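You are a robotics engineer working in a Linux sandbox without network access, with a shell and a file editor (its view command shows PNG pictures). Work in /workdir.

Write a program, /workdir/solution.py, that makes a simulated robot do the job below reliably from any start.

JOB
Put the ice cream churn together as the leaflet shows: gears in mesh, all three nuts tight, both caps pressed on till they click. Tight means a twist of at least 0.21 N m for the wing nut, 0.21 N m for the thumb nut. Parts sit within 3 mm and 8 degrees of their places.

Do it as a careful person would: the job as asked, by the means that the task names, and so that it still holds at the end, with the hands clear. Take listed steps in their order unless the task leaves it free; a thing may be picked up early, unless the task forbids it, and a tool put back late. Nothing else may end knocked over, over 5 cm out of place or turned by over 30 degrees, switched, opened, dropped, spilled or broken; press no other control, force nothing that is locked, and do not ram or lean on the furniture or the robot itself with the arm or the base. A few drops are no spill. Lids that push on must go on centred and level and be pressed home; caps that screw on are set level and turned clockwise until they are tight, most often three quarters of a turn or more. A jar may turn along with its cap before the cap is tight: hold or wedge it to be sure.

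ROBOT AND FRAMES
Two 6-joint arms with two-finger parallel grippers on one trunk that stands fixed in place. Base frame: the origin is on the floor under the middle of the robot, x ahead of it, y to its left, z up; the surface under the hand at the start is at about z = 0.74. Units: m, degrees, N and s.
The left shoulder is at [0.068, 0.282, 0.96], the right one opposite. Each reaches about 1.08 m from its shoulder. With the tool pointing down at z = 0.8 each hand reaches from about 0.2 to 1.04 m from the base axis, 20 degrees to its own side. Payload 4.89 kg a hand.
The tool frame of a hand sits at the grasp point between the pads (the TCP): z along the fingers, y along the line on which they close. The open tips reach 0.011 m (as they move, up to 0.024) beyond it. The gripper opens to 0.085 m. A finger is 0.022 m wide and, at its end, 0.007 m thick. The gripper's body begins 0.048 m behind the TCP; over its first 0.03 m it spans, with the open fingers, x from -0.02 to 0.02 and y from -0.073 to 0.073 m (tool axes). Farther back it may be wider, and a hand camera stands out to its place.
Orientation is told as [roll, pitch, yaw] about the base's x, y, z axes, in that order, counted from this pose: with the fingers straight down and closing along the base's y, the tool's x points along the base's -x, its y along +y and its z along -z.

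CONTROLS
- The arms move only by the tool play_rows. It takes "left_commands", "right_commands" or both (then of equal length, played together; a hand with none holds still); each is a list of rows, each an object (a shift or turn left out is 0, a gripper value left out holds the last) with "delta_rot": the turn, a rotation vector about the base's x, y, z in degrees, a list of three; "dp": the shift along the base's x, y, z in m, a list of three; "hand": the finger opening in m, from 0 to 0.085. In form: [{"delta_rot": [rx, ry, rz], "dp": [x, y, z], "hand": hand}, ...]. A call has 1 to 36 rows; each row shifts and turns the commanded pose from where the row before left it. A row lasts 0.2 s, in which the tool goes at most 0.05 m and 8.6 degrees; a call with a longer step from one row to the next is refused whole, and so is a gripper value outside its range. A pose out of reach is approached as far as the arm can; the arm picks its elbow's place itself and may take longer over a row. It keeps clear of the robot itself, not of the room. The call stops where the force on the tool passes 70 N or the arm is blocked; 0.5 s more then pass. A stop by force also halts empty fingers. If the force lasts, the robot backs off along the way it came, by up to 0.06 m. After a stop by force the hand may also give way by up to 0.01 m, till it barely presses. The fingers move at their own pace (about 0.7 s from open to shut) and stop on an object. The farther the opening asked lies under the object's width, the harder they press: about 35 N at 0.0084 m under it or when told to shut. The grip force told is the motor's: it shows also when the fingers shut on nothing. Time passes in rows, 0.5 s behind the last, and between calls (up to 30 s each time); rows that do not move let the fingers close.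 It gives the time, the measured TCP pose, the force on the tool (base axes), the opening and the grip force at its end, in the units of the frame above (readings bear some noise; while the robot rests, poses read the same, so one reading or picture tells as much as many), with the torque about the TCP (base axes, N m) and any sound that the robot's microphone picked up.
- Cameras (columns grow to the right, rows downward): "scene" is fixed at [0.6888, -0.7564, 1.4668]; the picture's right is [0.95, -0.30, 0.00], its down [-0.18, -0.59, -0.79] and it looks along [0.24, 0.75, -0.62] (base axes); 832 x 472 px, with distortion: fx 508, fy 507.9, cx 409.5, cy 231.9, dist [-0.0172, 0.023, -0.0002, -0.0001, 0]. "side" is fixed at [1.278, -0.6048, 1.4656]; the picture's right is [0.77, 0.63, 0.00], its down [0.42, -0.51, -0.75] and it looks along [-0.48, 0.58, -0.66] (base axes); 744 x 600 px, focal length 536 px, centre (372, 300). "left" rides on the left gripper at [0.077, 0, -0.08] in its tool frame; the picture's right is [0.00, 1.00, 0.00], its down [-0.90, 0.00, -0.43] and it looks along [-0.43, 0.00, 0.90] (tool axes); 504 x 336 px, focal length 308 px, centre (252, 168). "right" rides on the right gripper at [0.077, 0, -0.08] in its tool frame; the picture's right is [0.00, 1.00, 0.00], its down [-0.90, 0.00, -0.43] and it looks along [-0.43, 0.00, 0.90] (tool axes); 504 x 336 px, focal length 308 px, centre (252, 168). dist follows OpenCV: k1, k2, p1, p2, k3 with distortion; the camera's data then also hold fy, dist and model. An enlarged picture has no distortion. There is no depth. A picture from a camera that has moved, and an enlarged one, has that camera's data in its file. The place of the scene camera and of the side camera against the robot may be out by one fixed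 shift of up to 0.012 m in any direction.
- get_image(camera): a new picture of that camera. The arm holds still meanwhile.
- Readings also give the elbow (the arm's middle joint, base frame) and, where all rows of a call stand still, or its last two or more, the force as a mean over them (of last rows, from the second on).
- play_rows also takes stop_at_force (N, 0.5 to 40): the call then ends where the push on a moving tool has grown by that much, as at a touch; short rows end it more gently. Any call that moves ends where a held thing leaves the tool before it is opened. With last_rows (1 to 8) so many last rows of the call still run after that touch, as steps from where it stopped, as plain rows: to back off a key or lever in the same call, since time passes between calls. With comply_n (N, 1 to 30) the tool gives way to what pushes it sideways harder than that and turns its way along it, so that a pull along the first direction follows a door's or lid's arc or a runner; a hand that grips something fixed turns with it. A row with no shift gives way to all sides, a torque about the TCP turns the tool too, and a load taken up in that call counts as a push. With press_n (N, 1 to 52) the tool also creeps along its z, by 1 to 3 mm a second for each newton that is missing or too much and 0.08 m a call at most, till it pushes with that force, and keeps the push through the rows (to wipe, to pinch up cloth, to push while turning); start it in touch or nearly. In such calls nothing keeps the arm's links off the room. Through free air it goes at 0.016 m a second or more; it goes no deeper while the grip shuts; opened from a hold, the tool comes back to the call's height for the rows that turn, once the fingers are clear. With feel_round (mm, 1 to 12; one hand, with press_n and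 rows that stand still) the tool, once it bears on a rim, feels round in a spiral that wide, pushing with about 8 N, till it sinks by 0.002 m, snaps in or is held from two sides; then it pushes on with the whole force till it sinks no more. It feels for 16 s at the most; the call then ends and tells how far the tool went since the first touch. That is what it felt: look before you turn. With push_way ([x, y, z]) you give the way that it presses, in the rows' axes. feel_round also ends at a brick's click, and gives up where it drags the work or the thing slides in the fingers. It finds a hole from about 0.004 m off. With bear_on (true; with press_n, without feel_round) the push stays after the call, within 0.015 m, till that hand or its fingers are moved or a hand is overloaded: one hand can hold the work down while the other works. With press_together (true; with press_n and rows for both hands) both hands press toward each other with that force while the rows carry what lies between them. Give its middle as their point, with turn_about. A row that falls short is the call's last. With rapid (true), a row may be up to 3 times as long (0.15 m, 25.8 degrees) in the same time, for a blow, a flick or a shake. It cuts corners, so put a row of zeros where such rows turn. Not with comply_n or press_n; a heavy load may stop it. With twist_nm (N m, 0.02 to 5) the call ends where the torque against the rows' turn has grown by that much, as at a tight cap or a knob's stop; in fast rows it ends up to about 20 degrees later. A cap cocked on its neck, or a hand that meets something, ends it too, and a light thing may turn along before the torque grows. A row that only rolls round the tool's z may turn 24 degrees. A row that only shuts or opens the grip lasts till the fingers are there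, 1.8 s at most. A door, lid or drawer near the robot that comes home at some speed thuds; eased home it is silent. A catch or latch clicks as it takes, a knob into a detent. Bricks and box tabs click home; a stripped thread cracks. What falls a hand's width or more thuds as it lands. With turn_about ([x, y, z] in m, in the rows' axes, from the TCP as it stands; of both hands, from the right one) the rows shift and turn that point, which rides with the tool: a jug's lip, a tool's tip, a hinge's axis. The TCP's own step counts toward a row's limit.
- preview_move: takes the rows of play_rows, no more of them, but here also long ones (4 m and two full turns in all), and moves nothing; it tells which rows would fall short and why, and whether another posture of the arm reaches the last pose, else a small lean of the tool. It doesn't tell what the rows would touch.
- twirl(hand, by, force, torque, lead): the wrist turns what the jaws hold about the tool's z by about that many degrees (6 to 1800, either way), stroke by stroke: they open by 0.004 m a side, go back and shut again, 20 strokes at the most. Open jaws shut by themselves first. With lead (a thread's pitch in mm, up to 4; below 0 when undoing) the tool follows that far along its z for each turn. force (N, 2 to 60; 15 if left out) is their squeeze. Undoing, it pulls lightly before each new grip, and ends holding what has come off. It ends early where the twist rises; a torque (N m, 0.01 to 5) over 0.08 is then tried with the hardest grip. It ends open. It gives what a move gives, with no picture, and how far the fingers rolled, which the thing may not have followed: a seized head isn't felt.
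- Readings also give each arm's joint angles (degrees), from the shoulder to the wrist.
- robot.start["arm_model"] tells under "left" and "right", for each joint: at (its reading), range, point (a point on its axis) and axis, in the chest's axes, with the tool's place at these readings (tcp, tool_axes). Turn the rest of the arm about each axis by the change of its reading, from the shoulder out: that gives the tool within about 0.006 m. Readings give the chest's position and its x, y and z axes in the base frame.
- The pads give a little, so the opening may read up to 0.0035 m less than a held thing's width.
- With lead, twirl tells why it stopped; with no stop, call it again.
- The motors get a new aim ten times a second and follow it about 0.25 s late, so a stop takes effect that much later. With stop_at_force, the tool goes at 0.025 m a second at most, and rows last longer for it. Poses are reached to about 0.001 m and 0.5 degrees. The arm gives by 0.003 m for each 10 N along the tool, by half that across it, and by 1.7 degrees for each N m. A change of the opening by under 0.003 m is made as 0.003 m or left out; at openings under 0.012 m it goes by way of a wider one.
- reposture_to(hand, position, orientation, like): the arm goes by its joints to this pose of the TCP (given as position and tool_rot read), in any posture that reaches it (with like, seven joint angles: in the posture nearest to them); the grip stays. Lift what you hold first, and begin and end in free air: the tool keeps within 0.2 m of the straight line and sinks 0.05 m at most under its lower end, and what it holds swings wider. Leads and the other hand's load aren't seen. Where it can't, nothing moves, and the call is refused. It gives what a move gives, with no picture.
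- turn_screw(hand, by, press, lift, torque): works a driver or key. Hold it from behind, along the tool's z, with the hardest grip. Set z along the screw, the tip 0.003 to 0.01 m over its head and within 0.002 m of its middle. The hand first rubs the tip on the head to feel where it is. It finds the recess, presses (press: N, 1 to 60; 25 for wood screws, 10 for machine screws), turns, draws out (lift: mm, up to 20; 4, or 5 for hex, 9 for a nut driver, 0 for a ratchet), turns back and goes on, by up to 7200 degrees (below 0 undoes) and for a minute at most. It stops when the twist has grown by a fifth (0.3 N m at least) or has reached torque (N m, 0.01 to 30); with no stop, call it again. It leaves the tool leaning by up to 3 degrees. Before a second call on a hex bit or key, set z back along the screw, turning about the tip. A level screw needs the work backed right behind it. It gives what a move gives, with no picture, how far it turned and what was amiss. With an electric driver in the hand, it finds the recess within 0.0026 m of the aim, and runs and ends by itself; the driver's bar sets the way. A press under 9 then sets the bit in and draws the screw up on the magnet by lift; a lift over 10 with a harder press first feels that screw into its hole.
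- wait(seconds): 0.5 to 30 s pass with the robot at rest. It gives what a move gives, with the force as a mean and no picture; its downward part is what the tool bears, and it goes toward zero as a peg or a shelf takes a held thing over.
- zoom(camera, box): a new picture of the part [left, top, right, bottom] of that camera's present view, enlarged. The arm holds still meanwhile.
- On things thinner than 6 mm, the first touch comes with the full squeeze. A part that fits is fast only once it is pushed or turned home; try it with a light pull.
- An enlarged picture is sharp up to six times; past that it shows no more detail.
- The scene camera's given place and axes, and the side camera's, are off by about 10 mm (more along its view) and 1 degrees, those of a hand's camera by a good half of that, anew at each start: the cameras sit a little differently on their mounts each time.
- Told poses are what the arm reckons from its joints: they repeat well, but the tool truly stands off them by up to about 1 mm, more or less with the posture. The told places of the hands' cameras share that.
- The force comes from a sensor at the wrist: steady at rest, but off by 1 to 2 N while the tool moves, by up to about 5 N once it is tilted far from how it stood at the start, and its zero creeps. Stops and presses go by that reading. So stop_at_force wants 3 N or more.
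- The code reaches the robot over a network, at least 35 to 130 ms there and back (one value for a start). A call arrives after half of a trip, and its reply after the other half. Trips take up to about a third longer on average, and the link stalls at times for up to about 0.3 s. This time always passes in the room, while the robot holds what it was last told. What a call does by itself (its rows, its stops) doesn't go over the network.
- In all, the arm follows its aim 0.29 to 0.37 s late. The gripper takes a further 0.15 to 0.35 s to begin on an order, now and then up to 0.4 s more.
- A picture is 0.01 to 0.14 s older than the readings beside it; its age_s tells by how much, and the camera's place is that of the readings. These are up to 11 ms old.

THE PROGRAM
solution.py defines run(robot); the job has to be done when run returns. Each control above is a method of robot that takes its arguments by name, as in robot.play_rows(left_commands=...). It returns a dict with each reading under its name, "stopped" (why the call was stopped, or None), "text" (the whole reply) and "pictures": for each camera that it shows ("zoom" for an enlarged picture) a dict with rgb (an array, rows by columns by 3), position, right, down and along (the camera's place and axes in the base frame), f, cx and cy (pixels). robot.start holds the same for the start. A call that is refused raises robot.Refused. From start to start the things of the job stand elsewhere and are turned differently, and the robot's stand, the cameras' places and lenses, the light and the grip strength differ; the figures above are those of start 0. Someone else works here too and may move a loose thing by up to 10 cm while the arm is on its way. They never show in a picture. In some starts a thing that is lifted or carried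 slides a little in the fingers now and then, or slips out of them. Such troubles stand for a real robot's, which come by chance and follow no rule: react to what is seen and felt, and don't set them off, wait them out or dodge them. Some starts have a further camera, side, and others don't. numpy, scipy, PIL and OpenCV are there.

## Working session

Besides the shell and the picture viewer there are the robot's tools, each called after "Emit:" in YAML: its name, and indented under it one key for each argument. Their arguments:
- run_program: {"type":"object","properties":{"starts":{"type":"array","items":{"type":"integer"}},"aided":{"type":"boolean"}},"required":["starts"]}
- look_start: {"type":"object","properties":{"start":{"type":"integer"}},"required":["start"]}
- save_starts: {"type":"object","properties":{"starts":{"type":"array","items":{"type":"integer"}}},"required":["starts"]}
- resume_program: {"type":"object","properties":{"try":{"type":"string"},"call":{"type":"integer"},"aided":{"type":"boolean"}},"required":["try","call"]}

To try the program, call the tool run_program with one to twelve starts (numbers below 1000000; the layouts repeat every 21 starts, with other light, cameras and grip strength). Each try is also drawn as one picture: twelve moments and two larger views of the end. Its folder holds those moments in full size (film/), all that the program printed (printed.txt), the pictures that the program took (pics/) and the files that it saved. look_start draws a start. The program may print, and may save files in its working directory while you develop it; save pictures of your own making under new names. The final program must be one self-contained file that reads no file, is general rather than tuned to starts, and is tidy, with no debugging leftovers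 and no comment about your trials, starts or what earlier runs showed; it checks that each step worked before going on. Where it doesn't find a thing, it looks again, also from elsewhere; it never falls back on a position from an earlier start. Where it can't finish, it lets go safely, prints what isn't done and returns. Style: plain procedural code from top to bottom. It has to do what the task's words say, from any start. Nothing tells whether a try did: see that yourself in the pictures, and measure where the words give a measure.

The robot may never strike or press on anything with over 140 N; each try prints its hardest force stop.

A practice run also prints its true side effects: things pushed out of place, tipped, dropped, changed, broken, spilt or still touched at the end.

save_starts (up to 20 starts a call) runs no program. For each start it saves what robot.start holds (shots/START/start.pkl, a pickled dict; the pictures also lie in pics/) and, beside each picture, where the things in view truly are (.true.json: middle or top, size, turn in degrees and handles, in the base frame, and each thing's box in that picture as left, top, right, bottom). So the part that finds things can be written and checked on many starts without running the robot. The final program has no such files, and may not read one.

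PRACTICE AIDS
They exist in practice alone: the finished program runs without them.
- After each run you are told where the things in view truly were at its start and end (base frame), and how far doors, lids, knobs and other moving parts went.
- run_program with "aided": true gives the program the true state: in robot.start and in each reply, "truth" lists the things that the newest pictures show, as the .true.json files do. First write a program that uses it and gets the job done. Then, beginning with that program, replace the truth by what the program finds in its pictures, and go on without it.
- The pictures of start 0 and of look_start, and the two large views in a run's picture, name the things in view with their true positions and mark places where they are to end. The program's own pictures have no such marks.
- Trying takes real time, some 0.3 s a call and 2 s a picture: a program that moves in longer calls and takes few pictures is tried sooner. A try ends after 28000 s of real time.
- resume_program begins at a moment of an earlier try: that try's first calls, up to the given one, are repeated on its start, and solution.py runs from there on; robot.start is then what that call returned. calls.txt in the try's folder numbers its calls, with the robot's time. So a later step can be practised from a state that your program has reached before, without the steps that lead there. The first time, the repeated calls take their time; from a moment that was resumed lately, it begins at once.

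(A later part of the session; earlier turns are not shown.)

```bash
cd /workdir && cat src/60_look.py
```

```text
# ---------------------------------------------------------------- looking at parts

BENCH = ((0.615, 1.12), (-0.6, 0.6))
SURVEY = {"left": ((0.68, 0.05, 0), (0.68, 0.36, 0), (0.8, 0.14, 12), (0.8, 0.38, 12)),
          "right": ((0.68, -0.05, 0), (0.68, -0.36, 0), (0.8, -0.14, 12), (0.8, -0.38, 12))}
LOOSE = ("tub", "frame", "stand", "lid", "can", "crank", "small gear", "large gear", "shaft cap", "grip cap", "grip",
         "thumb nut", "wing nut 1", "wing nut 2")
SEEN = 0.33
IN_STAND = {"dasher": (0, 0.029, 0.015), "slat 1": (0.025, -0.029, 0.008), "slat 2": (-0.025, -0.029, 0.008)}


def screened(view, name):
    """The view, told which other things may hide the named part."""
    eye, target = view["camera"][:3, 3], body_of(name).mean(0)
    reach = np.linalg.norm(body_of(name) - target, axis=1).max()
    view["screens"] = [(shape_of(other), place) for other, place in scenery(name).items()
                       if segment_distance(body_of(other), eye, target).min() < reach + 0.01]
    return view


def close_up(hand, name, border=0.012):
    return screened(picture(hand, body_of(name), border), name)


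def share_in_sight(hand, tool, name, middle, radius):
    """How much of a part's outline around the middle the camera would see from that pose of the tool."""
    view = dict(now["lens"][hand], camera=camera_at(hand, tool))
    view["fingers"] = finger_mask(view, tool, 0.085)
    shape, pose = shape_of(name), pose_of(name)
    points, _, _, facing = visible_edges(dict(view, margin=-1e4, screens=[]), shape, pose)
    facing &= np.linalg.norm(apply(pose, points) - middle, axis=1) < radius
    return (visible_edges(screened(view, name), shape, pose)[3] & facing).sum() / (facing.sum() + 0.1)


def viewpoint(hand, name, turn, middle, radius):
    """A free pose of the tool with a clear, steep view of a part's spot, as near that turn of the wrist as may be."""
    cloud, best = cloud_of(scenery()), (np.inf, None)
    options = [(abs(swing) / 300 + tilt / 150 + rise * 1.5, swing, tilt, rise)
               for swing in (0, 30, -30, 60, -60, 90, -90) for tilt in (0, 12, 24) for rise in (0.05, 0.09, 0.15, 0.22)]
    for cost, swing, tilt, rise in sorted(options):
        if best[0] < cost:
            break
        tool = tool_pose(middle, arm_heading(hand, tool_pose(middle)) + turn + swing, tilt)
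        tool = raised(hand, shifted(tool, -rise * tool[:3, 2]), 0.0)
        if reachable(hand, tool) and hand_room(hand, tool, 0.085, cloud) > 0.018:
            cost += 1.2 * (1 - share_in_sight(hand, tool, name, middle, radius)) + gap(tool[:3, 3], middle)
            best = min(best, (cost, tool), key=lambda entry: entry[0])
    if best[1] is None:
        raise Trouble("the " + name + " can't be looked at")
    return best[1]


def look_round(hand, name, turns, features=(), border=0.012):
    """Views of a part from several sides: of all of it, or of its features (x, y, z, radius in mm)."""
    body, views = body_of(name), []
    spots = [(apply(pose_of(name), np.array(feature[:3]) * MM), feature[3] * MM) for feature in features]
    for middle, radius in spots or [(np.append(middle_of(name)[:2], body[:, 2].max()), 1.0)]:
        facing = stretch(hand, now["aim"][hand])[1]
        for turn in sorted(turns, reverse=bool(facing < 0)):
            travel(hand, viewpoint(hand, name, turn, middle, radius), 0.085)
            views.append(screened(picture(hand, [middle], radius), name) if spots else close_up(hand, name, border))
    return views


def settle(views, name, half, rises=(0.0,), height=0.0005, lean=0.0, turn=10.0):
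    """Fit a part near its known pose. Returns the pose and the share of its outline that was found."""
    shape = shape_of(name)
    turn *= bool(symmetry_of(name, pose_of(name)))
    pose, _ = search(views, shape, pose_of(name), half, turn, rises)
    return refine(views, shape, pose, (0.003, 0.003, height, lean, lean, min(turn, 4)))


def lost(name, message):
    """The trouble to raise when a part has to be looked for anew."""
    if name not in now["fitted"]:
        now["lost"].add(name)
    return Trouble(message)


def confirm(views, name, half, **allowances):
    """Note the part's pose as the views show it; it must be about where it was."""
    pose, support = settle(views, name, half, **allowances)
    if support < SEEN:
        raise lost(name, "the " + name + " is not where it was")
    if name in now["fitted"]:
        now["parts"].update({other: shifted(pose_of(other), (pose - pose_of(name))[:3, 3] * (1, 1, 0))
                             for other in now["fitted"] if other != name})
    now["parts"][name] = pose


def solve_mount(views, guess):
    """The correction to the camera's told place that makes all views of the gear frame agree."""
    shape = KINDS["frame"][0]
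    marks = np.array([[110, 0, 10], [-110, 0, 10], [0, 0, 10], [0, 20, 10], [0, -20, 10]]) * MM
    seen = []
    for view in views:
        pose, _ = search([view], shape, guess, 0.03, 4, rises=span(0.02, 0.01))
        pose, _ = refine([view], shape, pose, (0.005, 0.005, 0.008, 1, 1, 2))
        seen.append(project(view, apply(pose, marks)))

    def unpack(values):
        return frame(values[:3], values[3:6]), nudged(guess, [*values[6:9], 0, 0, values[9]])

    def misfit(values):
        correction, pose = unpack(values)
        errors = [project(view, apply(pose, marks), view["told"] @ correction) - pixels for view, pixels in zip(views, seen)]
        return np.append(errors, values[8] / 0.003)

    def layout(values):
        correction, pose = unpack(rough + values)
        return [(view, shape, pose, view["told"] @ correction) for view in views]

    loose = np.array([0.003] * 3 + [0.5] * 3 + [0.003] * 3 + [1.0])
    rough = least_squares(misfit, np.zeros(10), loss="soft_l1", x_scale=loose).x
    fine, support = adjust(layout, loose)
    return (*unpack(rough + fine), support)


def calibrate(hand):
    """Find how the hand's camera really sits, and the table's height, by looking at the gear frame and touching it."""
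    middle = now["parts"]["frame"][:3, 3] + (-0.03, 0.02 * SIDE[hand], 0.22)
    facing = arm_heading(hand, tool_pose(middle))
    stations = [((0, 0, 0), facing + turn * SIDE[hand], 0) for turn in (-135, -45, 45, 135)]
    stations += [((-0.02, -0.09, 0), 0, 0), ((-0.02, 0.09, 0), 0, 0), ((-0.12, 0, 0), 0, 20), ((0, 0, 0.1), 0, -10)]
    views = []
    for shift, yaw, tilt in stations:
        travel(hand, raised(hand, tool_pose(middle + shift, yaw, tilt), 0.0), 0.085)
        views.append(picture(hand, body_of("frame"), 0.03))
    correction, pose, support = solve_mount(views, now["parts"]["frame"])
    if support < 0.65:
        raise Trouble("the " + hand + " camera could not be calibrated")
    now["correction"][hand], now["parts"]["frame"], now["table"][hand] = correction, pose, pose[2, 3]
    ends = apply(pose, [(0.085, 0, 0.01), (-0.085, 0, 0.01)])
    rise = touch(hand, "frame", ends[np.argmax(ends[:, 1] * SIDE[hand])], 0.006) - ends[0, 2]
    now["correction"][hand] = inverse(MOUNT) @ frame((0, 0, -rise)) @ MOUNT @ correction
    now["table"][hand] += rise


def free_hands():
    return [hand for hand in SIDE if hand not in now["held"] and not (hand == "left" and "gripper" in now["parts"])]


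def nearer_hand(name):
    return max(free_hands(), key=lambda hand: SIDE[hand] * pose_of(name)[1, 3])


def wide_view(hand, tool):
    """Add a wide view from that pose of the tool, or from as far above it as the things there require."""
    cloud = cloud_of(scenery())
    tool = raised(hand, tool, 0.0)
    while hand_room(hand, tool, 0.085, cloud) < 0.02:
        tool = raised(hand, tool, tool[2, 3] + 0.02)
    travel(hand, tool, 0.085)
    now["views"].append(dict(picture(hand), hand=hand))


def survey():
    """Take wide views of the bench, each time from other places, and of the places where parts were lost."""
    sway = np.sin(now["surveys"] * np.array([2.0, 1.3, 0.9])) * (0.03, 0.04, 15)
    now.update(views=[], surveys=now["surveys"] + 1)
    for hand in free_hands():
        for x, y, tilt in SURVEY[hand]:
            wide_view(hand, tool_pose((x + sway[0], y + sway[1], now["table"][hand] + 0.28), sway[2], tilt))
    for name in sorted(now["lost"] & set(now["parts"])):
        hand = nearer_hand(name)
        middle = np.append(pose_of(name)[:2, 3], now["table"][hand] + 0.2)
        for turn in (-110, 0, 110):
            wide_view(hand, tool_pose(middle, arm_heading(hand, tool_pose(middle)) + turn))


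def spots(name, start, half, count=6, blocked=True):
    """The likeliest places of a part in the wide views, as (score, pose): the start, shifted by up to half and turned."""
    others = [(shape_of(other), place) for other, place in scenery(*with_load(name), *now["lost"], "gripper").items()]
    for view in now["views"]:
        view.update(screens=others, camera=view["told"] @ now["correction"][view["hand"]])
        view["known"] = known_mask(view, others if toppled(start) else [])
    return candidates(now["views"], shape_of(name, start), symmetry_of(name, start), start, half, others * blocked, count)


def spot(name, middle=np.mean(BENCH, 1), half=np.ptp(BENCH, axis=1) / 2):
    """The likeliest standing place of a part on the bench, as (score, pose)."""
    start = upright(middle[0], middle[1], np.mean(list(now["table"].values())))
    return max(spots(name, start, half), key=lambda entry: entry[0], default=(0.0, None))


def put_in_place(name, pose):
    """Note the pose of a part, and with it of what it carries."""
    if name == "tub":
        pose = upright(*pose[:3, 3], wrap(yaw_of(pose) + 90, 180) - 90)
        change = pose @ inverse(now["parts"].get("tub", pose))
        now["parts"].update({other: change @ now["parts"][other] for other in with_load(name)[1:]})
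        now["seat"] = apply(change, now["seat"])
    if name == "stand":
        now["parts"].update({other: pose @ frame(IN_STAND[other]) for other in now["stowed"]})
    now["parts"][name] = pose
    now["lost"].discard(name)


def take_stock():
    """Find in the wide views the parts that are not fitted yet: first where they were, else anywhere."""
    missing = []
    for name in LOOSE:
        if name == "tub" or name not in now["fitted"] and name not in now["lost"] and not on_churn(name):
            score, pose = spot(name, pose_of(name)[:3, 3], (0.012, 0.012)) if name in now["parts"] else (0.0, None)
            if score <= 0.55 and (name == "tub" or name not in now["parts"]):
                score, pose = spot(name)
            if score > (0.35 if name == "tub" else 0.55):
                put_in_place(name, pose)
            elif name != "tub":
                missing.append(name)
    now["lost"].update(missing)
    for name in [name for name in (*LOOSE, *IN_STAND) if name in now["lost"]]:
        hunt(name)


# ---------------------------------------------------------------- finding a part that has fallen or was moved

def rests_of(name, spot):
    """The poses in which a part can rest on the spot."""
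    turns = [(0, 0, 0)] * (name not in IN_STAND) + RESTS.get(kind_of(name), [[]])[0]
    return [laid(name, frame(turn=turn), spot) for turn in turns]


def merit(views, name, pose):
    """The pose settled on close views with some freedom in all directions, as (merit, pose)."""
    shape = shape_of(name, pose)
    pose, support = refine(views, shape, pose, (0.003, 0.003, 0.001, 2, 2, 4), (9, 6, 4, 3, 2, 1.5, 1.2))
    seen = sum(visible_edges(view, shape, pose)[3].mean() for view in views)
    return support * np.sqrt(likeness(views, shape, pose) * min(1.0, seen / 0.5)), pose


def swing(views, name, pose, axis, half):
    """The resting part turned about an axis by up to half, and shifted a little, to lie best on the views' edges."""
    middle = middle_of(name, pose)
    foot = np.append(middle[:2], apply(pose, SKINS[kind_of(name)])[:, 2].min())
    arm = np.linalg.norm(np.cross(body_of(name, pose) - middle, axis), axis=1).max()
    trials = [laid(name, turned(pose, angle * axis), foot) for angle in span(half, min(12.0, np.degrees(0.0025 / arm)))]
    return max((search(views, shape_of(name, pose), trial, 0.014, reach=7) for trial in trials), key=lambda entry: entry[1])[0]


def best_lie(views, name, guess):
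    """How a part lies near the guess, as close views show it: in any of its rests, or propped on something."""
    foot = np.append(middle_of(name, guess)[:2], apply(guess, SKINS[kind_of(name)])[:, 2].min())
    poses = [swing(views, name, rest, UP, symmetry_of(name, rest) / 2) for rest in rests_of(name, foot)]
    poses.append(swing(views, name, guess, UP, 10))
    fits = [merit(views, name, pose) for pose in poses]
    for score, pose in sorted(fits, key=lambda entry: -entry[0])[:2]:
        for half in (32, 12):
            for axis in range(3):
                pose = swing(views, name, pose, pose[:3, axis], half)
        score, pose = merit(views, name, pose)
        fits.append((score - 0.05, pose))
    score, pose = max(fits, key=lambda entry: entry[0])
    return score, upright(*pose[:3, 3], yaw_of(pose)) if lean_of(pose) < 5 else pose


def inspect(name, guess):
    """Look closely at where a part may be, and note how it lies there. Returns the merit of that."""
    now["parts"][name] = guess
    views = look_round(nearer_hand(name), name, (-110, 0, 110), border=0.022)
    score, now["parts"][name] = best_lie(views, name, guess)
    return score


def guesses(name):
    """Where the wide views suggest that a lost part is, likeliest first: on the bench, on the stand or on the churn."""
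    table, tub = np.mean(list(now["table"].values())), pose_of("tub")[:3, 3]
    last = pose_of(name)[:3, 3] if name in now["parts"] else None
    found = [entry for rest in rests_of(name, np.append(np.mean(BENCH, 1), table))
             for entry in spots(name, rest, np.ptp(BENCH, axis=1) / 2 + 0.02, 4)]
    if last is not None and name in SEATS:
        tops = [(pose_of("stand")[:3, 3] + 0.024 * UP, 0.07)] if "stand" in now["parts"] else []
        tops += [(tub + height * UP, 0.13) for height in (0.134, 0.16) if height < 0.15 or "frame" in now["fitted"]]
        for spot, half in tops:
            for rest in rests_of(name, spot) if gap(spot, last) < 0.25 else ():
                found += [(0.8 * score, pose) for score, pose in spots(name, rest, (half, half), 4)
                          if abs(part_room(name, pose, scenery(name))) < 0.005]
        homes = [pose_of("stand") @ frame(IN_STAND[name])] if name in IN_STAND else []
        homes += [shifted(seat_of(name), SEATS[name][2] * MM * UP)] if SEATS[name][0] in now["fitted"] and "gear" not in name or on_churn(name) else []
        found += [(score + 0.1, pose) for home in homes for score, pose in spots(name, home, (0.004, 0.004), 1, False)]

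    def weight(entry):
        middle = middle_of(name, entry[1])
        doubts = sum(kind == kind_of(name) and gap(place, middle) < 0.015 for kind, place in now["refuted"])
        return entry[0] * 0.7 ** doubts / (1 + (0.0 if last is None else gap(middle, last)) ** 2 / 0.3)

    picked = []
    for _, pose in sorted(found, key=lambda entry: -weight(entry)):
        if all(np.linalg.norm(middle_of(name, pose) - middle_of(name, other)) > 0.02 for other in picked):
            picked.append(pose)
    return picked


def hunt(name):
    """Look closely at the likeliest places of a lost part, one after another, until it is clearly seen."""
    last, best = now["parts"].get(name), (0.4, None)
    for guess in guesses(name)[:4]:
        try:
            best = max(best, (inspect(name, guess), now["parts"][name]), key=lambda entry: entry[0])
        except Trouble as trouble:
            print("Trouble:", trouble)
        if best[0] > 0.55:
            break
        now["refuted"].append((kind_of(name), middle_of(name, guess)))
    now["parts"].pop(name, None)
    if best[1] is not None:
        put_in_place(name, best[1])
    elif last is not None:
        now["parts"][name] = last
```

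```bash
cd /workdir && cat src/70_handle.py
```

```text
# ---------------------------------------------------------------- taking hold of parts

ALL_ROUND = range(0, 360, 15)
TILTS = sorted(range(-56, 57, 8), key=abs)


def pad_places(height, turns, along=(0,), across=(0,), slant=0.0):
    """Where the middle between the pads may lie on a part (mm), for these turns of the hand against it."""
    return [frame(turn=(0, 0, turn)) @ frame(np.array([x, y, height]) * MM, (-slant * np.sign(y), 0, 0))
            for turn in turns for x in along for y in across]


# kind: places for the pads, how far below them the finger tips may go, width, room for the open fingers (mm)
GRIPS = {
    "tub": (pad_places(121, (0, 20, -20, 40, -40, 180, 160, 200, 140, 220), across=(88.5, -88.5), slant=5.6), 15, 11, 29),
    "can": (pad_places(109, ALL_ROUND, across=(46.5, -46.5)), 11, 4, 16),
    "dasher": (pad_places(126, ALL_ROUND), 14, 10, 24),
    "slat": (pad_places(83, (0, 180), along=(0, 3, -3, 5, -5)), 9, 6, 12),
    "lid": (pad_places(18, ALL_ROUND), 6.5, 27.6, 16),
    "frame": (pad_places(6, (0, 180)), 4, 40, 18),
    "wing nut": (pad_places(6, (0, 180)), 3.5, 16, 14),
    "large gear": (pad_places(15, (0, 90, 180, 270)), 4.5, 22, 16),
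    "small gear": (pad_places(28, ALL_ROUND), 9, 27.4, 14),
    "crank": (pad_places(6, (0, 180)), 4, 29.7, 14),
    "shaft cap": (pad_places(8, ALL_ROUND), 5, 17.8, 14),
    "grip cap": (pad_places(8, ALL_ROUND), 5, 17.8, 14),
    "thumb nut": (pad_places(10, ALL_ROUND), 6.5, 26.4, 14),
    "grip": (pad_places(27, ALL_ROUND), 9, 23.7, 14),
}
# how far (degrees) a keyed part is turned to and fro where it does not go on at once
TWIDDLE = {"large gear": 5.0, "small gear": 3.0, "crank": 2.0}


# kind: the points (x, z) at which it is pinched when it has fallen over, and how far to either side of them (mm)
PINCHES = {
    "can": ([(0, 107)], 46.5), "dasher": ([(0, 100), (0, 126)], 0), "slat": ([(0, 76), (0, 62), (0, 48)], 0),
    "lid": ([(0, 18)], 0), "frame": ([(50, 28)], 0), "wing nut": ([(0, 13)], 0), "large gear": ([(0, 5)], 0),
    "small gear": ([(0, 27)], 0), "crank": ([(66, 30)], 0), "shaft cap": ([(0, 8)], 0), "grip cap": ([(0, 8)], 0),
    "thumb nut": ([(0, 9)], 0), "grip": ([(0, 24)], 0),
}
STEEPEST = 66


def grip_of(name):
    """A part's entry in GRIPS; for a fallen part one with the closing line level, about which it can be turned up."""
    if not fallen(name):
        return GRIPS[kind_of(name)]
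    pose, (points, aside) = now["parts"][name], PINCHES[kind_of(name)]
    hinge = pose[:3, 0] if lean_of(pose) > 155 else np.cross(UP, pose[:3, 2])
    body, places = apply(pose, SKINS[kind_of(name)]), []
    for x, z in points:
        middle = apply(pose, np.array([x, 0, z]) * MM)
        middle[2] = max(middle[2], body[:, 2].min() + 0.0085)
        places += [upright(*middle, bearing(hinge) + turn) @ frame((0, side * MM, 0))
                   for turn in (90, -90) for side in {aside, -aside}]
    local = apply(inverse(places[0]), body)
    width = np.ptp(local[(np.hypot(local[:, 0], local[:, 2]) < 0.0085) & (np.abs(local[:, 1]) < 0.04), 1])
    return [inverse(pose) @ place for place in places], 7, width / MM, 14


def width_of(name):
    return grip_of(name)[2] * MM


def opening_for(name):
    return width_of(name) + grip_of(name)[3] * MM


def grasps(name, tilt):
    """The poses of the tool, in a part's frame, that hold it with that tilt about the closing line."""
    places, below, width, _ = grip_of(name)
    tool = tool_pose((0, 0, 0), 0, tilt) @ frame((0, 0, 0.007 - tip_reach(width * MM)))
    lowest = apply(tool, [(x, 0, tip_reach(width * MM)) for x in (0.011, -0.011)])[:, 2].min()
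    return [place @ shifted(tool, (-below * MM - lowest) * UP) for place in places]


def slant_of(tool):
    """How far (degrees) the tool points off straight down."""
    return 180 - lean_of(tool)


def way_in(name, tool):
    """The shift, back along the fingers, from a grasp to well above the part."""
    return tool[:3, 2] * (body_of(name)[:, 2].max() + 0.04 - tool[2, 3]) / tool[2, 2]


def station_cost(hand, tool, opening, cloud, ways, memory):
    """How awkward it is for the hand to be at a pose and to leave it by each of the shifts; infinite if it can't."""
    key = (opening, *np.round(tool[:3].ravel(), 4))
    if key not in memory:
        memory[key] = np.inf
        tools = [tool] + [shifted(tool, share * way) for way in ways for share in (0.4, 1)]
        if slant_of(tool) < STEEPEST and reachable(hand, tool) and reachable(hand, tools[2]):
            room = min(hand_room(hand, other, opening, cloud) for other in tools)
            if room > 0.0005:
                memory[key] = (max(0.0, 1 - room / 0.012) ** 2 * 3 + (stretch(hand, tool)[1] / 150) ** 2 / 2
                               + slant_of(tool) / 24 + (slant_of(tool) / 50) ** 4)
    return memory[key]


def plan_grasp(hand, name, goals, depth, places):
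    """The least awkward way to take the part, lift it straight up, and lower it by depth to one of the goals.

    Returns (cost, tool in the part's frame, goal); the cost is infinite if there is no way."""
    cloud, memory, best = cloud_of(places), {}, (np.inf, None, None)
    wide, narrow = opening_for(name), width_of(name) + 0.01
    for tilt in TILTS:
        for grasp in grasps(name, tilt):
            tool, slants = pose_of(name) @ grasp, [slant_of(goal @ grasp) for goal in goals]
            if min(slants) < STEEPEST and (slant_of(tool) + min(slants)) / 24 < best[0]:
                cost = station_cost(hand, tool, wide, cloud, (0.025 * UP, way_in(name, tool)), memory)
                for goal in goals if cost + min(slants) / 24 < best[0] else ():
                    total = cost + station_cost(hand, goal @ grasp, narrow, cloud, [depth * UP], memory)
                    best = min(best, (total, grasp, goal), key=lambda entry: entry[0])
    return best


def equivalents(name, pose):
    """The poses in which the part looks the same."""
    return [pose @ upright(0, 0, 0, turn) for turn in range(0, 360, KINDS[kind_of(name)][1] or 15)]


def shut_on(hand, name):
    if abs(set_jaws(hand, 0.0) - width_of(name)) > 0.003:
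        set_jaws(hand, opening_for(name))
        raise lost(name, "the hand missed the " + name)


def seize(hand, name, goals, depth):
    """Take hold of a part so that it can be lowered by depth to one of the goals. Returns that goal."""
    confirm(look_round(hand, name, (-70, 70)), name, 0.008)
    cost, grasp, goal = plan_grasp(hand, name, goals, depth, scenery(*with_load(name)))
    if np.isinf(cost):
        raise Trouble("there is no room to take the " + name)
    way = way_in(name, pose_of(name) @ grasp)
    travel(hand, raised(hand, shifted(pose_of(name) @ grasp, way), 0.0), opening_for(name))
    confirm([close_up(hand, name)], name, 0.004, height=0.0, turn=0.0)
    tool = pose_of(name) @ grasp
    move(hand, raised(hand, shifted(tool, way), 0.0), shifted(tool, -0.025 * tool[:3, 2]))
    if go(hand, tool, stop_at_force=8):
        if np.linalg.norm((now["tool"][hand] - tool)[:3, 3]) > 0.003:
            move(hand, raised(hand, shifted(tool, way), 0.0))
            raise lost(name, "the hand met something at the " + name)
        tool = shifted(tool, (now["tool"][hand][2, 3] + 0.001 - tool[2, 3]) * UP)
    trim(hand, tool)
    shut_on(hand, name)
    return goal


def take(hand, name, goals, depth):
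    """Pick a part up and note how it sits in the fingers. Returns the goal that it can be lowered to."""
    goal = seize(hand, name, goals, depth)
    view, turn = close_up(hand, name, 0.016), 2 * bool(symmetry_of(name, pose_of(name)))
    pose, _ = refine([view], shape_of(name), pose_of(name), (0.001, 0.001, 0, 0, 0, turn), (8, 6, 4, 3, 2, 1.5, 1.2))
    now["stowed"].discard(name)
    now["held"][hand] = (name, inverse(now["tool"][hand]) @ pose)
    now["bias"][hand] = slide(hand, view, np.zeros(6))
    move(hand, shifted(now["aim"][hand], 0.025 * UP), step=0.01)
    check_grip(hand)
    return goal


def check_grip(hand):
    """Make sure that the fingers still hold the part; if not, it is taken to lie somewhere below."""
    name = now["held"][hand][0]
    if now["opening"][hand] < width_of(name) - 0.003:
        now["parts"][name] = upright(*pose_of(name)[:2, 3], now["table"][hand])
        del now["held"][hand]
        raise lost(name, "the " + name + " has slipped out of the fingers")


def slid(hand, values):
    """The held part's place in the tool's frame after it slid along the pads and turned between them."""
    pads = (0, 0, tip_reach(now["opening"][hand]) - 0.006)
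    return nudged(now["held"][hand][1], values, pads)


def slide(hand, view, start):
    """The values for slid(), near the start, that the view shows, and the share of the outline that was found."""
    shape, tool = shape_of(now["held"][hand][0]), now["tool"][hand]
    values, support = adjust(lambda values: [(view, shape, tool @ slid(hand, values + start), view["camera"])],
                             (0.0015, 0.0003, 0.0015, 0.2, 1.5, 0.3), (6, 4, 3, 2, 1.5, 1.2))
    return values + start, support


def likely_slides(hand, view):
    """Values for slid() at which the held part lies well on the view's edges, best first."""
    shape, tool, found = shape_of(now["held"][hand][0]), now["tool"][hand], []
    moves = np.stack(np.meshgrid(span(0.012, 0.0006), 0.0, span(0.015, 0.0006)), -1).reshape(-1, 3)
    reach = max(2, int(round(0.0006 * view["f"] / 0.12)))
    for pitch in span(24, 1.5):
        total, count = scan(view, shape, tool @ slid(hand, (0, 0, 0, 0, pitch, 0)), moves @ tool[:3, :3].T, reach)
        score = total / np.maximum(count, 0.8 * count.max() + 1)
        found.append((score.max(), np.array([*moves[score.argmax()], 0, pitch, 0])))
    return [values for _, values in sorted(found, key=lambda entry: -entry[0])]


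def regard(hand):
    """Look whether the held part has slid in the fingers, and note how it sits now."""
    check_grip(hand)
    name, hold = now["held"][hand]
    view, (bias, clear) = close_up(hand, name, 0.016), now["bias"][hand]
    values, support = slide(hand, view, bias)
    if support < 0.85 * clear or kind_of(name) == "slat":
        fits = [slide(hand, view, start) for start in likely_slides(hand, view)[:6]]
        values, support = max([(values, support + 0.03), *fits], key=lambda entry: entry[1])
    if support < 0.55 * clear:
        raise Trouble("the " + name + " sits askew in the fingers")
    tool, (points, _, _, shown) = now["tool"][hand], visible_edges(view, shape_of(name), pose_of(name))
    before, after = (project(view, apply(tool @ slid(hand, state), points[shown])) for state in (bias, values))
    across = np.sqrt(np.mean(np.sum((after - before) ** 2, 1))) * 0.12 / view["f"]
    if across > 0.0005 or np.linalg.norm((values - bias)[:3]) > 0.0015:
        now["held"][hand] = (name, slid(hand, values - bias))


def tool_for(hand, pose):
    """The tool's pose that puts the held part at the pose."""
    return pose @ inverse(now["held"][hand][1])


def peck(hand, goal, height, phase):
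    """Lower the held part to the goal; where it comes down on something too soon, lift it and try again beside that.

    Returns how far above the goal it ended."""
    name, centre, lowest, count = now["held"][hand][0], goal, np.inf, 0
    while count < 20:
        turn = TWIDDLE.get(name, 0.0) * (0, 0, 1, -1, 0, 2, -2)[count % 7]
        trial = nudged(centre, [*(0.00045 * np.sqrt(count) * heading(phase + 137.5 * count)), 0, 0, turn])
        above = tool_for(hand, shifted(trial, min(height, lowest + 0.003) * UP))
        move(hand, raised(hand, now["aim"][hand], above[2, 3]), above)
        trim(hand, above, tries=2)
        touched = go(hand, tool_for(hand, shifted(trial, -0.005 * UP)), stop_at_force=4)
        check_grip(hand)
        if not touched:
            raise Trouble("there is nothing under the " + name)
        left = pose_of(name)[2, 3] - goal[2, 3]
        if left < 0.002:
            break
        centre, count = (trial, 1) if left < lowest - 0.004 else (centre, count + 1)
        lowest = left
    return left


def lower(hand, goal, depth):
    """Bring the held part over the goal and lower it there."""
    for phase in (0, 70):
        travel(hand, tool_for(hand, shifted(goal, (depth + 0.004) * UP)))
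        regard(hand)
        if peck(hand, goal, depth + 0.004, phase) < np.clip(depth / 5, 0.0035, 0.013):
            return
    raise Trouble("the " + now["held"][hand][0] + " does not go in")


def put_down(hand, goal):
    """Lower the held part onto the bench at the goal, until it or the fingers touch."""
    travel(hand, tool_for(hand, shifted(goal, 0.03 * UP)))
    check_grip(hand)
    go(hand, tool_for(hand, shifted(goal, -0.01 * UP)), stop_at_force=4)
    move(hand, shifted(now["tool"][hand], 0.0005 * UP))


def loosen(hand, opening):
    """Open the fingers; the part stays where it is."""
    name, pose = now["held"][hand][0], pose_of(now["held"][hand][0])
    now["parts"][name] = upright(*pose[:3, 3], yaw_of(pose)) if not toppled(pose) else pose
    del now["held"][hand]
    set_jaws(hand, opening)


def let_go(hand):
    """Open the fingers and take them up, clear of the part."""
    name = now["held"][hand][0]
    loosen(hand, width_of(name) + 0.01)
    move(hand, raised(hand, now["aim"][hand], body_of(name)[:, 2].max() + 0.04))
```

```bash
cd /workdir && cat src/80_steps.py
```

```text
# ---------------------------------------------------------------- making room, and drawing the tub within reach

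SITE = (0.72, 0.01)


def site_pose():
    return upright(*SITE, pose_of("tub")[2, 3], -90)


def free_place(hand, name):
    """The nearest place on the bare bench with room all round and off the tub's way."""
    here, places, best = pose_of(name), scenery(name), (np.inf, None)
    for x in np.arange(0.66, 0.92, 0.025):
        for y in SIDE[hand] * np.arange(0.15, 0.56, 0.025):
            for yaw in (0, 90) if SIZES[kind_of(name)] > 0.08 else (yaw_of(here),):
                pose = upright(x, y, now["table"][hand], yaw)
                floor = body_of(name, pose) * (1, 1, 0) + pose[2, 3] * UP
                if (floor[:, 0].min() > BENCH[0][0] + 0.015 and np.abs(floor[:, 1]).max() < BENCH[1][1]
                        and segment_distance(floor, pose_of("tub")[:3, 3], site_pose()[:3, 3]).min() > 0.19):
                    bare, seen = colour_hits(now["views"], "pale", floor).sum(0)
                    cost = gap(pose[:3, 3], here[:3, 3]) + 20 * (0.05 - part_room(name, pose, places)) - bare / (seen + 1)
                    best = min(best, (cost, pose), key=lambda entry: entry[0])
    if best[1] is None:
        raise Trouble("there is no free place for the " + name)
    return best[1]


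def ways_up(hand, name):
    """Goals for a fallen part: upright if the hand can turn it that far, else on its side, else as it lies but in the clear."""
    pose, spot = pose_of(name), free_place(hand, name)[:3, 3]
    alike = [pose, pose @ frame((0, 0, 0.09), (180, 0, 0))] if kind_of(name) == "slat" else [pose]
    stages = [[np.eye(4)], [pose]]
    if lean_of(pose) > OVERTURNED[0]:
        alike = [pose @ upright(0, 0, 0, turn) for turn in range(0, 1 if name.startswith("wing") else 180, 45)]
        stages[0] = [frame(turn=(side * (72 if name == "large gear" else 90), 0, 0)) for side in (1, -1)]
    for stage in stages:
        goals = [laid(name, turned(lie, (0, 0, yaw)), spot) for lie in stage for yaw in range(0, 360, 30)]
        if name in IN_STAND and not toppled(goals[0]):
            goals = equivalents(name, pose_of("stand") @ frame(IN_STAND[name]))
        plans = []
        for now["parts"][name] in alike:
            plans.append((plan_grasp(hand, name, goals, 0.02, scenery(name))[0], now["parts"][name]))
        cost, now["parts"][name] = min(plans, key=lambda entry: entry[0])
        if cost < np.inf:
            return goals
    raise lost(name, "there is no room to take the " + name)


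def set_aside(name):
    """Take a part to a free place, or back to the stand."""
    hand, was_fallen = nearer_hand(name) if name != "frame" else "right", fallen(name)
    if name in IN_STAND:
        confirm(look_round(hand, "stand", (-100, 0, 100)), "stand", 0.006)
    if was_fallen:
        goals = ways_up(hand, name)
    else:
        goals = equivalents(name, pose_of("stand") @ frame(IN_STAND[name]) if name in IN_STAND else free_place(hand, name))
    goal = take(hand, name, goals, 0.02)
    if name in IN_STAND and not toppled(goal):
        lower(hand, goal, 0.018)
        now["stowed"].add(name)
    else:
        put_down(hand, goal)
    let_go(hand)
    if was_fallen and name not in now["stowed"] and inspect(name, laid(name, pose_of(name), middle_of(name) * (1, 1, 0) + now["table"][hand] * UP)) < 0.45:
        raise lost(name, "the " + name + " did not stay where it was set down")


def in_the_way(name):
    """Whether a part lies on the tub's way to the site, or could hardly be taken once the churn stands there."""
    start, site = pose_of("tub"), site_pose()
    way = [nudged(start, share * np.append((site - start)[:3, 3], turn_between(start, site))) for share in np.linspace(0, 1, 12)]
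    if min(part_room(name, pose_of(name), {"tub": pose}) for pose in way[1:]) < 0.012:
        return True
    places = dict(scenery(name), tub=site, frame=site @ frame((0, 0, 0.15)))
    return (name != "frame" and gap(pose_of(name)[:3, 3], SITE) < 0.22
            and plan_grasp(nearer_hand(name), name, [pose_of(name)], 0.02, places)[0] > 3)


def draw_tub():
    """Slide the tub by its wall to the site, where both hands can work straight above it."""
    hand = min(free_hands(), key=lambda hand: plan_grasp(hand, "tub", [site_pose()], 0.02, scenery(*with_load("tub")))[0])
    seize(hand, "tub", [site_pose()], 0.02)
    hold = inverse(now["tool"][hand]) @ pose_of("tub")
    stopped = go(hand, site_pose() @ inverse(hold), step=0.01, angle=2, stop_at_force=15)
    put_in_place("tub", now["tool"][hand] @ hold)
    set_jaws(hand, opening_for("tub"))
    move(hand, raised(hand, now["aim"][hand], now["aim"][hand][2, 3] + 0.05))
    if stopped:
        raise Trouble("the tub met something on its way")
    confirm(look_round(hand, "tub", (-70, 70)), "tub", 0.012)


def make_room():
    """Bring the tub to the site, if it is not there, after clearing its way."""
    if gap(pose_of("tub")[:3, 3], SITE) > 0.04 and "large gear" not in now["fitted"]:
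        for name in SEATS:
            if name in LOOSE and name in now["parts"] and name not in now["lost"] and not on_churn(name) and in_the_way(name):
                set_aside(name)
        draw_tub()


# ---------------------------------------------------------------- fitting the parts

# part: what it sits on, its place there, how far above that it rests until it is screwed or pressed home, how far it is
# lowered into place, and the features (x, y, z, radius) of what it sits on to aim by (all mm); in the leaflet's order
STUDS = ((110, 0, 167, 13), (-110, 0, 167, 13))
SEATS = {
    "can": ("tub", (0, 0, 12.5), 0, 130, ()),
    "dasher": ("can", (0, 0, 4), 0, 125, ()),
    "slat 1": ("dasher", (32, 0, 12.5), 0, 68, ()),
    "slat 2": ("dasher", (-32, 0, 12.5), 0, 68, ()),
    "lid": ("dasher", (0, 0, 108), 0, 64, ((0, 0, 160, 20),)),
    "frame": ("tub", (0, 0, 150), 0, 39, STUDS),
    "wing nut 1": ("tub", (-110, 0, 160), 6.5, 6, STUDS[1:]),
    "wing nut 2": ("tub", (110, 0, 160), 6.5, 6, STUDS[:1]),
    "large gear": ("dasher", (0, 0, 143.5), 0, 29, ((0, 0, 158, 20),)),
    "small gear": ("frame", (50, 0, 10), 0, 32, ((50, 0, 30, 20),)),
    "shaft cap": ("dasher", (0, 0, 161.8), 1.5, 9, ((0, 0, 166, 13),)),
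    "crank": ("small gear", (0, 0, 36.3), 0, 21, ((0, 0, 46, 22),)),
    "thumb nut": ("small gear", (0, 0, 46.3), 5.5, 6, ((0, 0, 52, 13),)),
    "grip": ("crank", (66, 0, 9), 0, 48, ((66, 0, 45, 18),)),
    "grip cap": ("crank", (66, 0, 46), 1.5, 9, ((66, 0, 52, 13),)),
}
CRANK_YAW = -78.0
THREAD_PITCH = 0.001
STROKE_END = 145
TIGHT = 0.21
CAP_HEIGHT = 0.0139
PRESS = 50


def seat_of(name):
    """Where a part is to end, by the known pose of what it sits on."""
    base, place = SEATS[name][:2]
    yaw, churn = yaw_of(pose_of(base)), yaw_of(pose_of("tub"))
    if name == "dasher":
        yaw = churn
    elif name == "small gear":
        yaw = churn + 11.25 - 1.5 * wrap(yaw_of(pose_of("large gear")) - churn, 15)
    elif name == "crank":
        yaw = churn + CRANK_YAW + wrap(yaw - churn - CRANK_YAW, 90)
    return upright(*apply(pose_of(base), np.array(place) * MM), yaw)


def bring(hand, name):
    """Look at a part's seat, fetch the part and set it there."""
    base, _, rests, depth, features = SEATS[name]
    shows_yaw = len(features) != 1 or base not in ("tub", "dasher")
    confirm(look_round(hand, base, (-100, 0, 100), features), base, 0.004, height=0.001, turn=10.0 * shows_yaw)
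    seat = seat_of(name)
    resting = shifted(seat, rests * MM * UP)
    goals = [turned(resting, (0, 0, yaw)) for yaw in ALL_ROUND] if "nut" in name else equivalents(name, resting)
    now["seat"] = seat[:3, 3]
    lower(hand, take(hand, name, goals, depth * MM), depth * MM)


def at_seat(name):
    return on_churn(name) and gap(pose_of(name)[:3, 3], seat_of(name)[:3, 3]) < 0.012


def in_place(hand, name, slack=0.0):
    """Look at a part on the churn. Returns whether it sits level on its seat, at most by slack too high."""
    now["parts"][name] = upright(*now["seat"], yaw_of(pose_of(name)))
    views = look_round(hand, name, (-100, 0, 100))
    pose, support = settle(views, name, 0.004, np.arange(5) * 0.003, 0.002, 2.0, 20.0)
    if support < SEEN:
        raise lost(name, "the " + name + " can't be seen in its place")
    now["parts"][name] = upright(*pose[:3, 3], yaw_of(pose))
    return gap(pose[:3, 3], now["seat"]) < 0.004 and pose[2, 3] < now["seat"][2] + 0.002 + slack and lean_of(pose) < 4


def regrip(hand, name):
    """Grip a nut on its stud anew, with the wrist turned as far back as it goes."""
    tools = [pose_of(name) @ grasp for grasp in grasps(name, 0)]
    tool = min(tools, key=lambda tool: (stretch(hand, tool)[1] + 155) % 360)
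    if np.linalg.norm((tool - now["aim"][hand])[:3, 3]) > 0.02:
        travel(hand, shifted(tool, 0.02 * UP), 0.042)
    level = min(tools, key=lambda tool: np.linalg.norm(turn_between(now["aim"][hand], tool)))
    if play(hand, between(hand, now["aim"][hand], level) + between(hand, level, tool, angle=21)):
        raise Trouble("the hand met something at the " + name)
    trim(hand, tool, 0.0005, 2)
    idle = now["torque"][hand][2]
    shut_on(hand, name)
    now["held"][hand] = (name, inverse(tool) @ pose_of(name))
    return idle


def stroke(hand, name, pace):
    """Turn the held nut clockwise as far as the wrist goes, following its thread. Returns whether the twist rose."""
    nut, cloud, tools = now["aim"][hand] @ now["held"][hand][1], cloud_of(scenery(name)), []
    loose, sweep, angle = max(0.0, nut[2, 3] - now["seat"][2]), STROKE_END - stretch(hand, now["aim"][hand])[1], 0
    while angle < sweep:
        angle += pace if loose - angle / 360 * THREAD_PITCH > 0.0012 else 7
        tool = tool_for(hand, nudged(nut, [0, 0, -min(loose, angle / 360 * THREAD_PITCH), 0, 0, -min(angle, sweep)]))
        if not reachable(hand, tool) or hand_room(hand, tool, width_of(name), cloud) < 0:
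            break
        tools.append(tool)
    return bool(tools and play(hand, tools, twist_nm=0.16))


def tighten(hand, idle):
    """Turn the held nut on in small steps, till the twist is well over tight or grows no more. Returns whether it is tight."""
    twists = []
    while len(twists) < 26 and reachable(hand, turned(now["aim"][hand], (0, 0, -1.5))):
        play(hand, [turned(now["aim"][hand], (0, 0, -1.5))] * 2)
        twists.append(now["torque"][hand][2] - idle)
        if len(twists) >= 4 and not 0.3 * TIGHT < np.mean(twists[-4:]) < 1.55 * TIGHT:
            break
        if len(twists) >= 16 and np.mean(twists[-8:]) > 1.25 * TIGHT:
            break
    print('  twists',np.round(twists,2),'idle',round(idle,3))
    return len(twists) >= 4 and (np.mean(twists[-4:]) > 1.5 * TIGHT or len(twists) >= 16 and np.mean(twists[-8:]) > 1.08 * TIGHT)


def screw_down(hand, name):
    """Turn a nut clockwise, with one new grip after another, until it is tight."""
    idle = [now["torque"][hand][2]]
    for _ in range(22):
        pace = 8 if hand in now["held"] else 20
        if hand not in now["held"]:
            idle.append(regrip(hand, name))
        if stroke(hand, name, pace) and tighten(hand, np.mean(idle)):
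            return let_go(hand)
        nut = now["aim"][hand] @ now["held"][hand][1]
        loosen(hand, 0.042)
        now["parts"][name] = upright(*now["seat"][:2], nut[2, 3], yaw_of(nut))
    raise Trouble("the " + name + " does not get tight")


def press_home(hand, name):
    """Press a cap with the shut finger tips, and once more if it does not click."""
    for _ in range(2):
        touch(hand, name, now["seat"] + CAP_HEIGHT * UP, 0.008)
        play(hand, [now["aim"][hand]] * 10, press_n=PRESS)
        clicked = "heard" in now["reply"]["text"]
        move(hand, shifted(now["tool"][hand], 0.03 * UP), step=0.005)
        if clicked:
            break


def steady_crank():
    """Pinch the crank's pin from the side with the left hand, so that the crank stays level and does not turn."""
    tool = pose_of("crank") @ tool_pose((0.066, 0, 0.028), 180, 65) @ frame((0, 0, -0.012))
    before = shifted(tool, -0.05 * tool[:3, 2])
    move("left", raised("left", shifted(before, (-0.05, 0.15, 0)), 1.05), before, opening=0.03)
    now["parts"]["gripper"] = tool
    if go("left", tool, stop_at_force=6) or abs(set_jaws("left", 0.0) - 0.008) > 0.003:
        release_crank()
        raise Trouble("the hand missed the crank's pin")


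def release_crank():
    del now["parts"]["gripper"]
    set_jaws("left", 0.03)
    before = shifted(now["aim"]["left"], -0.06 * now["aim"]["left"][:3, 2])
    move("left", before, raised("left", shifted(before, (-0.05, 0.15, 0)), 1.05))
    park("left")


def fit(name):
    """Bring a part to its seat, make it fast there and check it."""
    make_room()
    if name in now["lost"] or name not in now["parts"]:
        raise Trouble("the " + name + " can't be found")
    for _ in range(4):
        if fallen(name):
            set_aside(name)
    if fallen(name):
        raise lost(name, "the " + name + " does not stand up")
    hand = "right" if name in ("crank", "thumb nut") else nearer_hand(name)
    if at_seat(name) and not in_place(hand, name, SEATS[name][2] * MM):
        if name == "crank" and "gripper" in now["parts"]:
            release_crank()
        set_aside(name)
    if not at_seat(name):
        bring(hand, name)
        if name == "crank":
            swing = wrap(yaw_of(pose_of("tub")) + CRANK_YAW - yaw_of(pose_of(name)))
            move(hand, turned(now["aim"][hand], (0, 0, swing), now["seat"]), angle=2)
            steady_crank()
    if "nut" in name:
        screw_down(hand, name)
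    if hand in now["held"]:
        let_go(hand)
    if "cap" in name:
        press_home(hand, name)
    if not in_place(hand, name):
        raise Trouble("the " + name + " does not sit in its place")
    now["fitted"].append(name)
    if name == "thumb nut":
        release_crank()


def get_bearings():
    """Find the parts, and calibrate both hands' cameras."""
    survey()
    now["parts"].clear()
    for name in ("tub", "frame"):
        pose = spot(name)[1]
        if pose is None:
            raise Trouble("the " + name + " can't be found")
        put_in_place(name, pose)
    for hand in SIDE:
        calibrate(hand)
    take_stock()


# ---------------------------------------------------------------- the whole job

def put_back(hand):
    """Set the held part down where it was taken from; a nut on its stud stays there."""
    name = now["held"][hand][0]
    set_jaws(hand, 0.0)
    check_grip(hand)
    if not ("nut" in name and np.linalg.norm(pose_of(name)[:3, 3] - now["seat"]) < 0.008):
        origin = now["parts"][name]
        travel(hand, tool_for(hand, shifted(origin, 0.025 * UP)))
        try:
            regard(hand)
            peck(hand, origin, 0.025, 0)
        except Trouble:
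            check_grip(hand)
            go(hand, tool_for(hand, shifted(origin, -0.02 * UP)), stop_at_force=4)
    let_go(hand)


def empty_hands():
    for hand in list(now["held"]):
        try:
            put_back(hand)
        except Trouble as trouble:
            print("Trouble:", trouble)


def refit(name):
    """After trouble with a part: empty the hands, look at the bench anew, and fit the part."""
    empty_hands()
    survey()
    take_stock()
    fit(name)


def withdraw():
    empty_hands()
    if "gripper" in now["parts"]:
        release_crank()
    for hand in SIDE:
        park(hand)


def attempt(step, remedy, *names):
    """Do a step, and its remedy a few times over where it fails. Returns whether it got done."""
    for action in [step] + [remedy] * 5:
        try:
            action(*names)
            return True
        except (Trouble, now["robot"].Refused) as trouble:
            print("Trouble:", trouble)
    return False


def run(robot):
    wake(robot)
    if attempt(get_bearings, get_bearings):
        for name in SEATS:
            if not attempt(fit, refit, name):
                break
    attempt(withdraw, withdraw)
    left = [name for name in SEATS if name not in now["fitted"]]
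    print("Not done: " + ", ".join(left) if left else "The churn is put together.")
```

Emit:
resume_program:
  try: "031_start16"
  call: 292
  aided: true

```text
start 16: the program ran to its end; ended at 1178 s after 154 calls; force stops 0; side effects: none; picture: runs/032_start16/film.png
truly, at the start (base frame, m): churn tub middle [0.932, 0.018, 0.826], turned -100.0 degrees; cream can middle [0.959, 0.235, 0.799], turned -95.0 degrees; dasher middle [0.97, 0.412, 0.84], turned -80.0 degrees; scraper slat middle [0.906, 0.427, 0.793], turned -80.0 degrees; scraper slat middle [0.915, 0.377, 0.793], turned -80.0 degrees; can lid middle [0.723, 0.223, 0.752], turned -95.0 degrees; gear frame middle [0.707, 0.024, 0.761], turned -73.0 degrees; large gear middle [0.949, -0.192, 0.749], turned -72.0 degrees; small gear middle [0.966, -0.297, 0.768], turned -107.0 degrees; crank arm middle [0.86, -0.232, 0.768], turned -73.0 degrees; crank grip middle [0.803, -0.27, 0.758], turned -94.0 degrees; wing nut middle [0.824, 0.306, 0.75], turned -60.0 degrees; wing nut middle [0.76, 0.317, 0.75], turned -75.0 degrees; shaft cap middle [0.728, -0.203, 0.747], turned -97.0 degrees; thumb nut middle [0.776, -0.157, 0.748], turned -96.0 degrees; grip cap middle [0.779, -0.319, 0.747], turned -108.0 degrees
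truly, at the end (base frame, m):
```

```bash
cd /workdir && cut -c1-200 runs/032_start16/log.txt | head -120
```

```text
  guesses can [(1049, -334, 788, 90), (1062, -421, 788, 90), (1097, -337, 788, 90), (1074, -296, 799, 0), (1075, -350, 799, 0)] 15s
  #314 lie can 0.43 [1056. -348.  788.] lean 92 from [1049. -334.  788.] 90 3s
  #320 lie can 0.36 [1082. -407.  787.] lean 91 from [1062. -421.  788.] 90 3s
  #326 lie can 0.45 [1115. -355.  787.] lean 91 from [1097. -337.  788.] 90 3s
  #332 lie can 0.40 [1061. -312.  787.] lean 91 from [1074. -296.  799.] 0 3s
HUNTED can True
  guesses dasher [(881, 326, 748, 90), (907, 355, 782, 90), (924, 352, 748, 90), (923, 349, 772, 90), (861, 351, 772, 90)] 79s
  #338 lie dasher 0.25 [882. 335. 747.] lean 91 from [881. 326. 748.] 90 10s
  #344 lie dasher 0.80 [914. 354. 775.] lean 70 from [907. 355. 782.] 90 8s
HUNTED dasher True
  guesses slat 1 [(812, 425, 747, 90), (837, 498, 747, 90), (870, 400, 767, 90), (926, 415, 771, 90), (947, 419, 771, 90)] 19s
  #350 lie slat 1 0.78 [811. 425. 747.] lean 90 from [812. 425. 747.] 90 2s
HUNTED slat 1 True
  guesses slat 2 [(837, 498, 747, 90), (554, 237, 743, 90), (552, 153, 747, 90), (870, 400, 767, 90), (902, 426, 793, 0)] 19s
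  #356 lie slat 2 0.67 [836. 498. 747.] lean 90 from [837. 498. 747.] 90 2s
HUNTED slat 2 True
  guesses large gear [(834, -363, 749, 0), (824, -347, 772, 90), (809, -363, 772, 90), (855, -341, 749, 180), (819, 488, 772, 90)] 29s
  #362 lie large gear 0.96 [ 834. -363.  749.] lean 0 from [ 834. -363.  749.] 0 4s
HUNTED large gear True
  guesses small gear [(908, -338, 762, 104), (874, -342, 769, 0)] 7s
  #368 lie small gear 0.74 [ 909. -337.  763.] lean 107 from [ 908. -338.  762.] 104 5s
HUNTED small gear True
  guesses crank [(794, -185, 755, 96), (792, -222, 755, 96), (816, -227, 755, 96), (692, 7, 768, 0), (727, 13, 768, 0)] 27s
  #374 lie crank 0.78 [ 793. -184.  757.] lean 90 from [ 794. -185.  755.] 96 9s
HUNTED crank True
  guesses grip [(735, -338, 752, 90), (1064, -379, 752, 90), (1090, -549, 758, 0), (1032, -381, 758, 180)] 10s
  #380 lie grip 0.75 [ 735. -338.  752.] lean 90 from [ 735. -338.  752.] 90 2s
HUNTED grip True
  guesses thumb nut [(728, -220, 748, 180), (710, -194, 748, 180), (1074, -564, 754, 92), (1084, -508, 748, 0), (1080, -526, 754, 92)] 10s
  #386 lie thumb nut 0.48 [ 727. -220.  749.] lean 178 from [ 728. -220.  748.] 180 3s
  #392 lie thumb nut 0.16 [ 712. -197.  747.] lean 179 from [ 710. -194.  748.] 180 2s
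  #398 lie thumb nut 0.17 [1058. -549.  754.] lean 93 from [1074. -564.  754.] 92 3s
  #404 lie thumb nut 0.16 [1050. -531.  757.] lean 67 from [1084. -508.  748.] 0 2s
HUNTED thumb nut True
  guesses shaft cap [(708, -201, 749, 90), (733, -216, 749, 90), (1078, -546, 747, 180)] 3s
  #410 lie shaft cap 0.80 [ 708. -200.  750.] lean 90 from [ 708. -201.  749.] 90 2s
HUNTED shaft cap True
  guesses grip cap [(881, -447, 749, 90), (903, -345, 749, 90), (1111, -229, 747, 180), (1133, -383, 747, 0), (1054, -559, 747, 180)] 5s
  #416 lie grip cap 0.89 [ 882. -447.  748.] lean 0 from [ 881. -447.  749.] 90 2s
HUNTED grip cap True
  guesses wing nut 1 [(877, 273, 749, 0), (810, 335, 748, 89), (903, 279, 749, 0), (918, 354, 773, 180), (876, 462, 772, 89)] 89s
  #422 lie wing nut 1 0.78 [876. 273. 750.] lean 0 from [877. 273. 749.] 0 4s
HUNTED wing nut 1 True
  guesses wing nut 2 [(810, 335, 748, 89), (876, 278, 749, 0), (907, 280, 749, 0), (918, 354, 773, 180), (876, 462, 772, 89)] 76s
  #428 lie wing nut 2 0.40 [811. 326. 750.] lean 125 from [810. 335. 748.] 89 3s
  #434 lie wing nut 2 0.52 [876. 273. 750.] lean 0 from [876. 278. 749.] 0 3s
  #440 lie wing nut 2 0.30 [900. 282. 747.] lean 93 from [907. 280. 749.] 0 3s
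  #446 lie wing nut 2 0.29 [906. 362. 772.] lean 86 from [918. 354. 773.] 180 2s
HUNTED wing nut 2 True
CHECK hunted call 446 t 1177.9 real 1147
```

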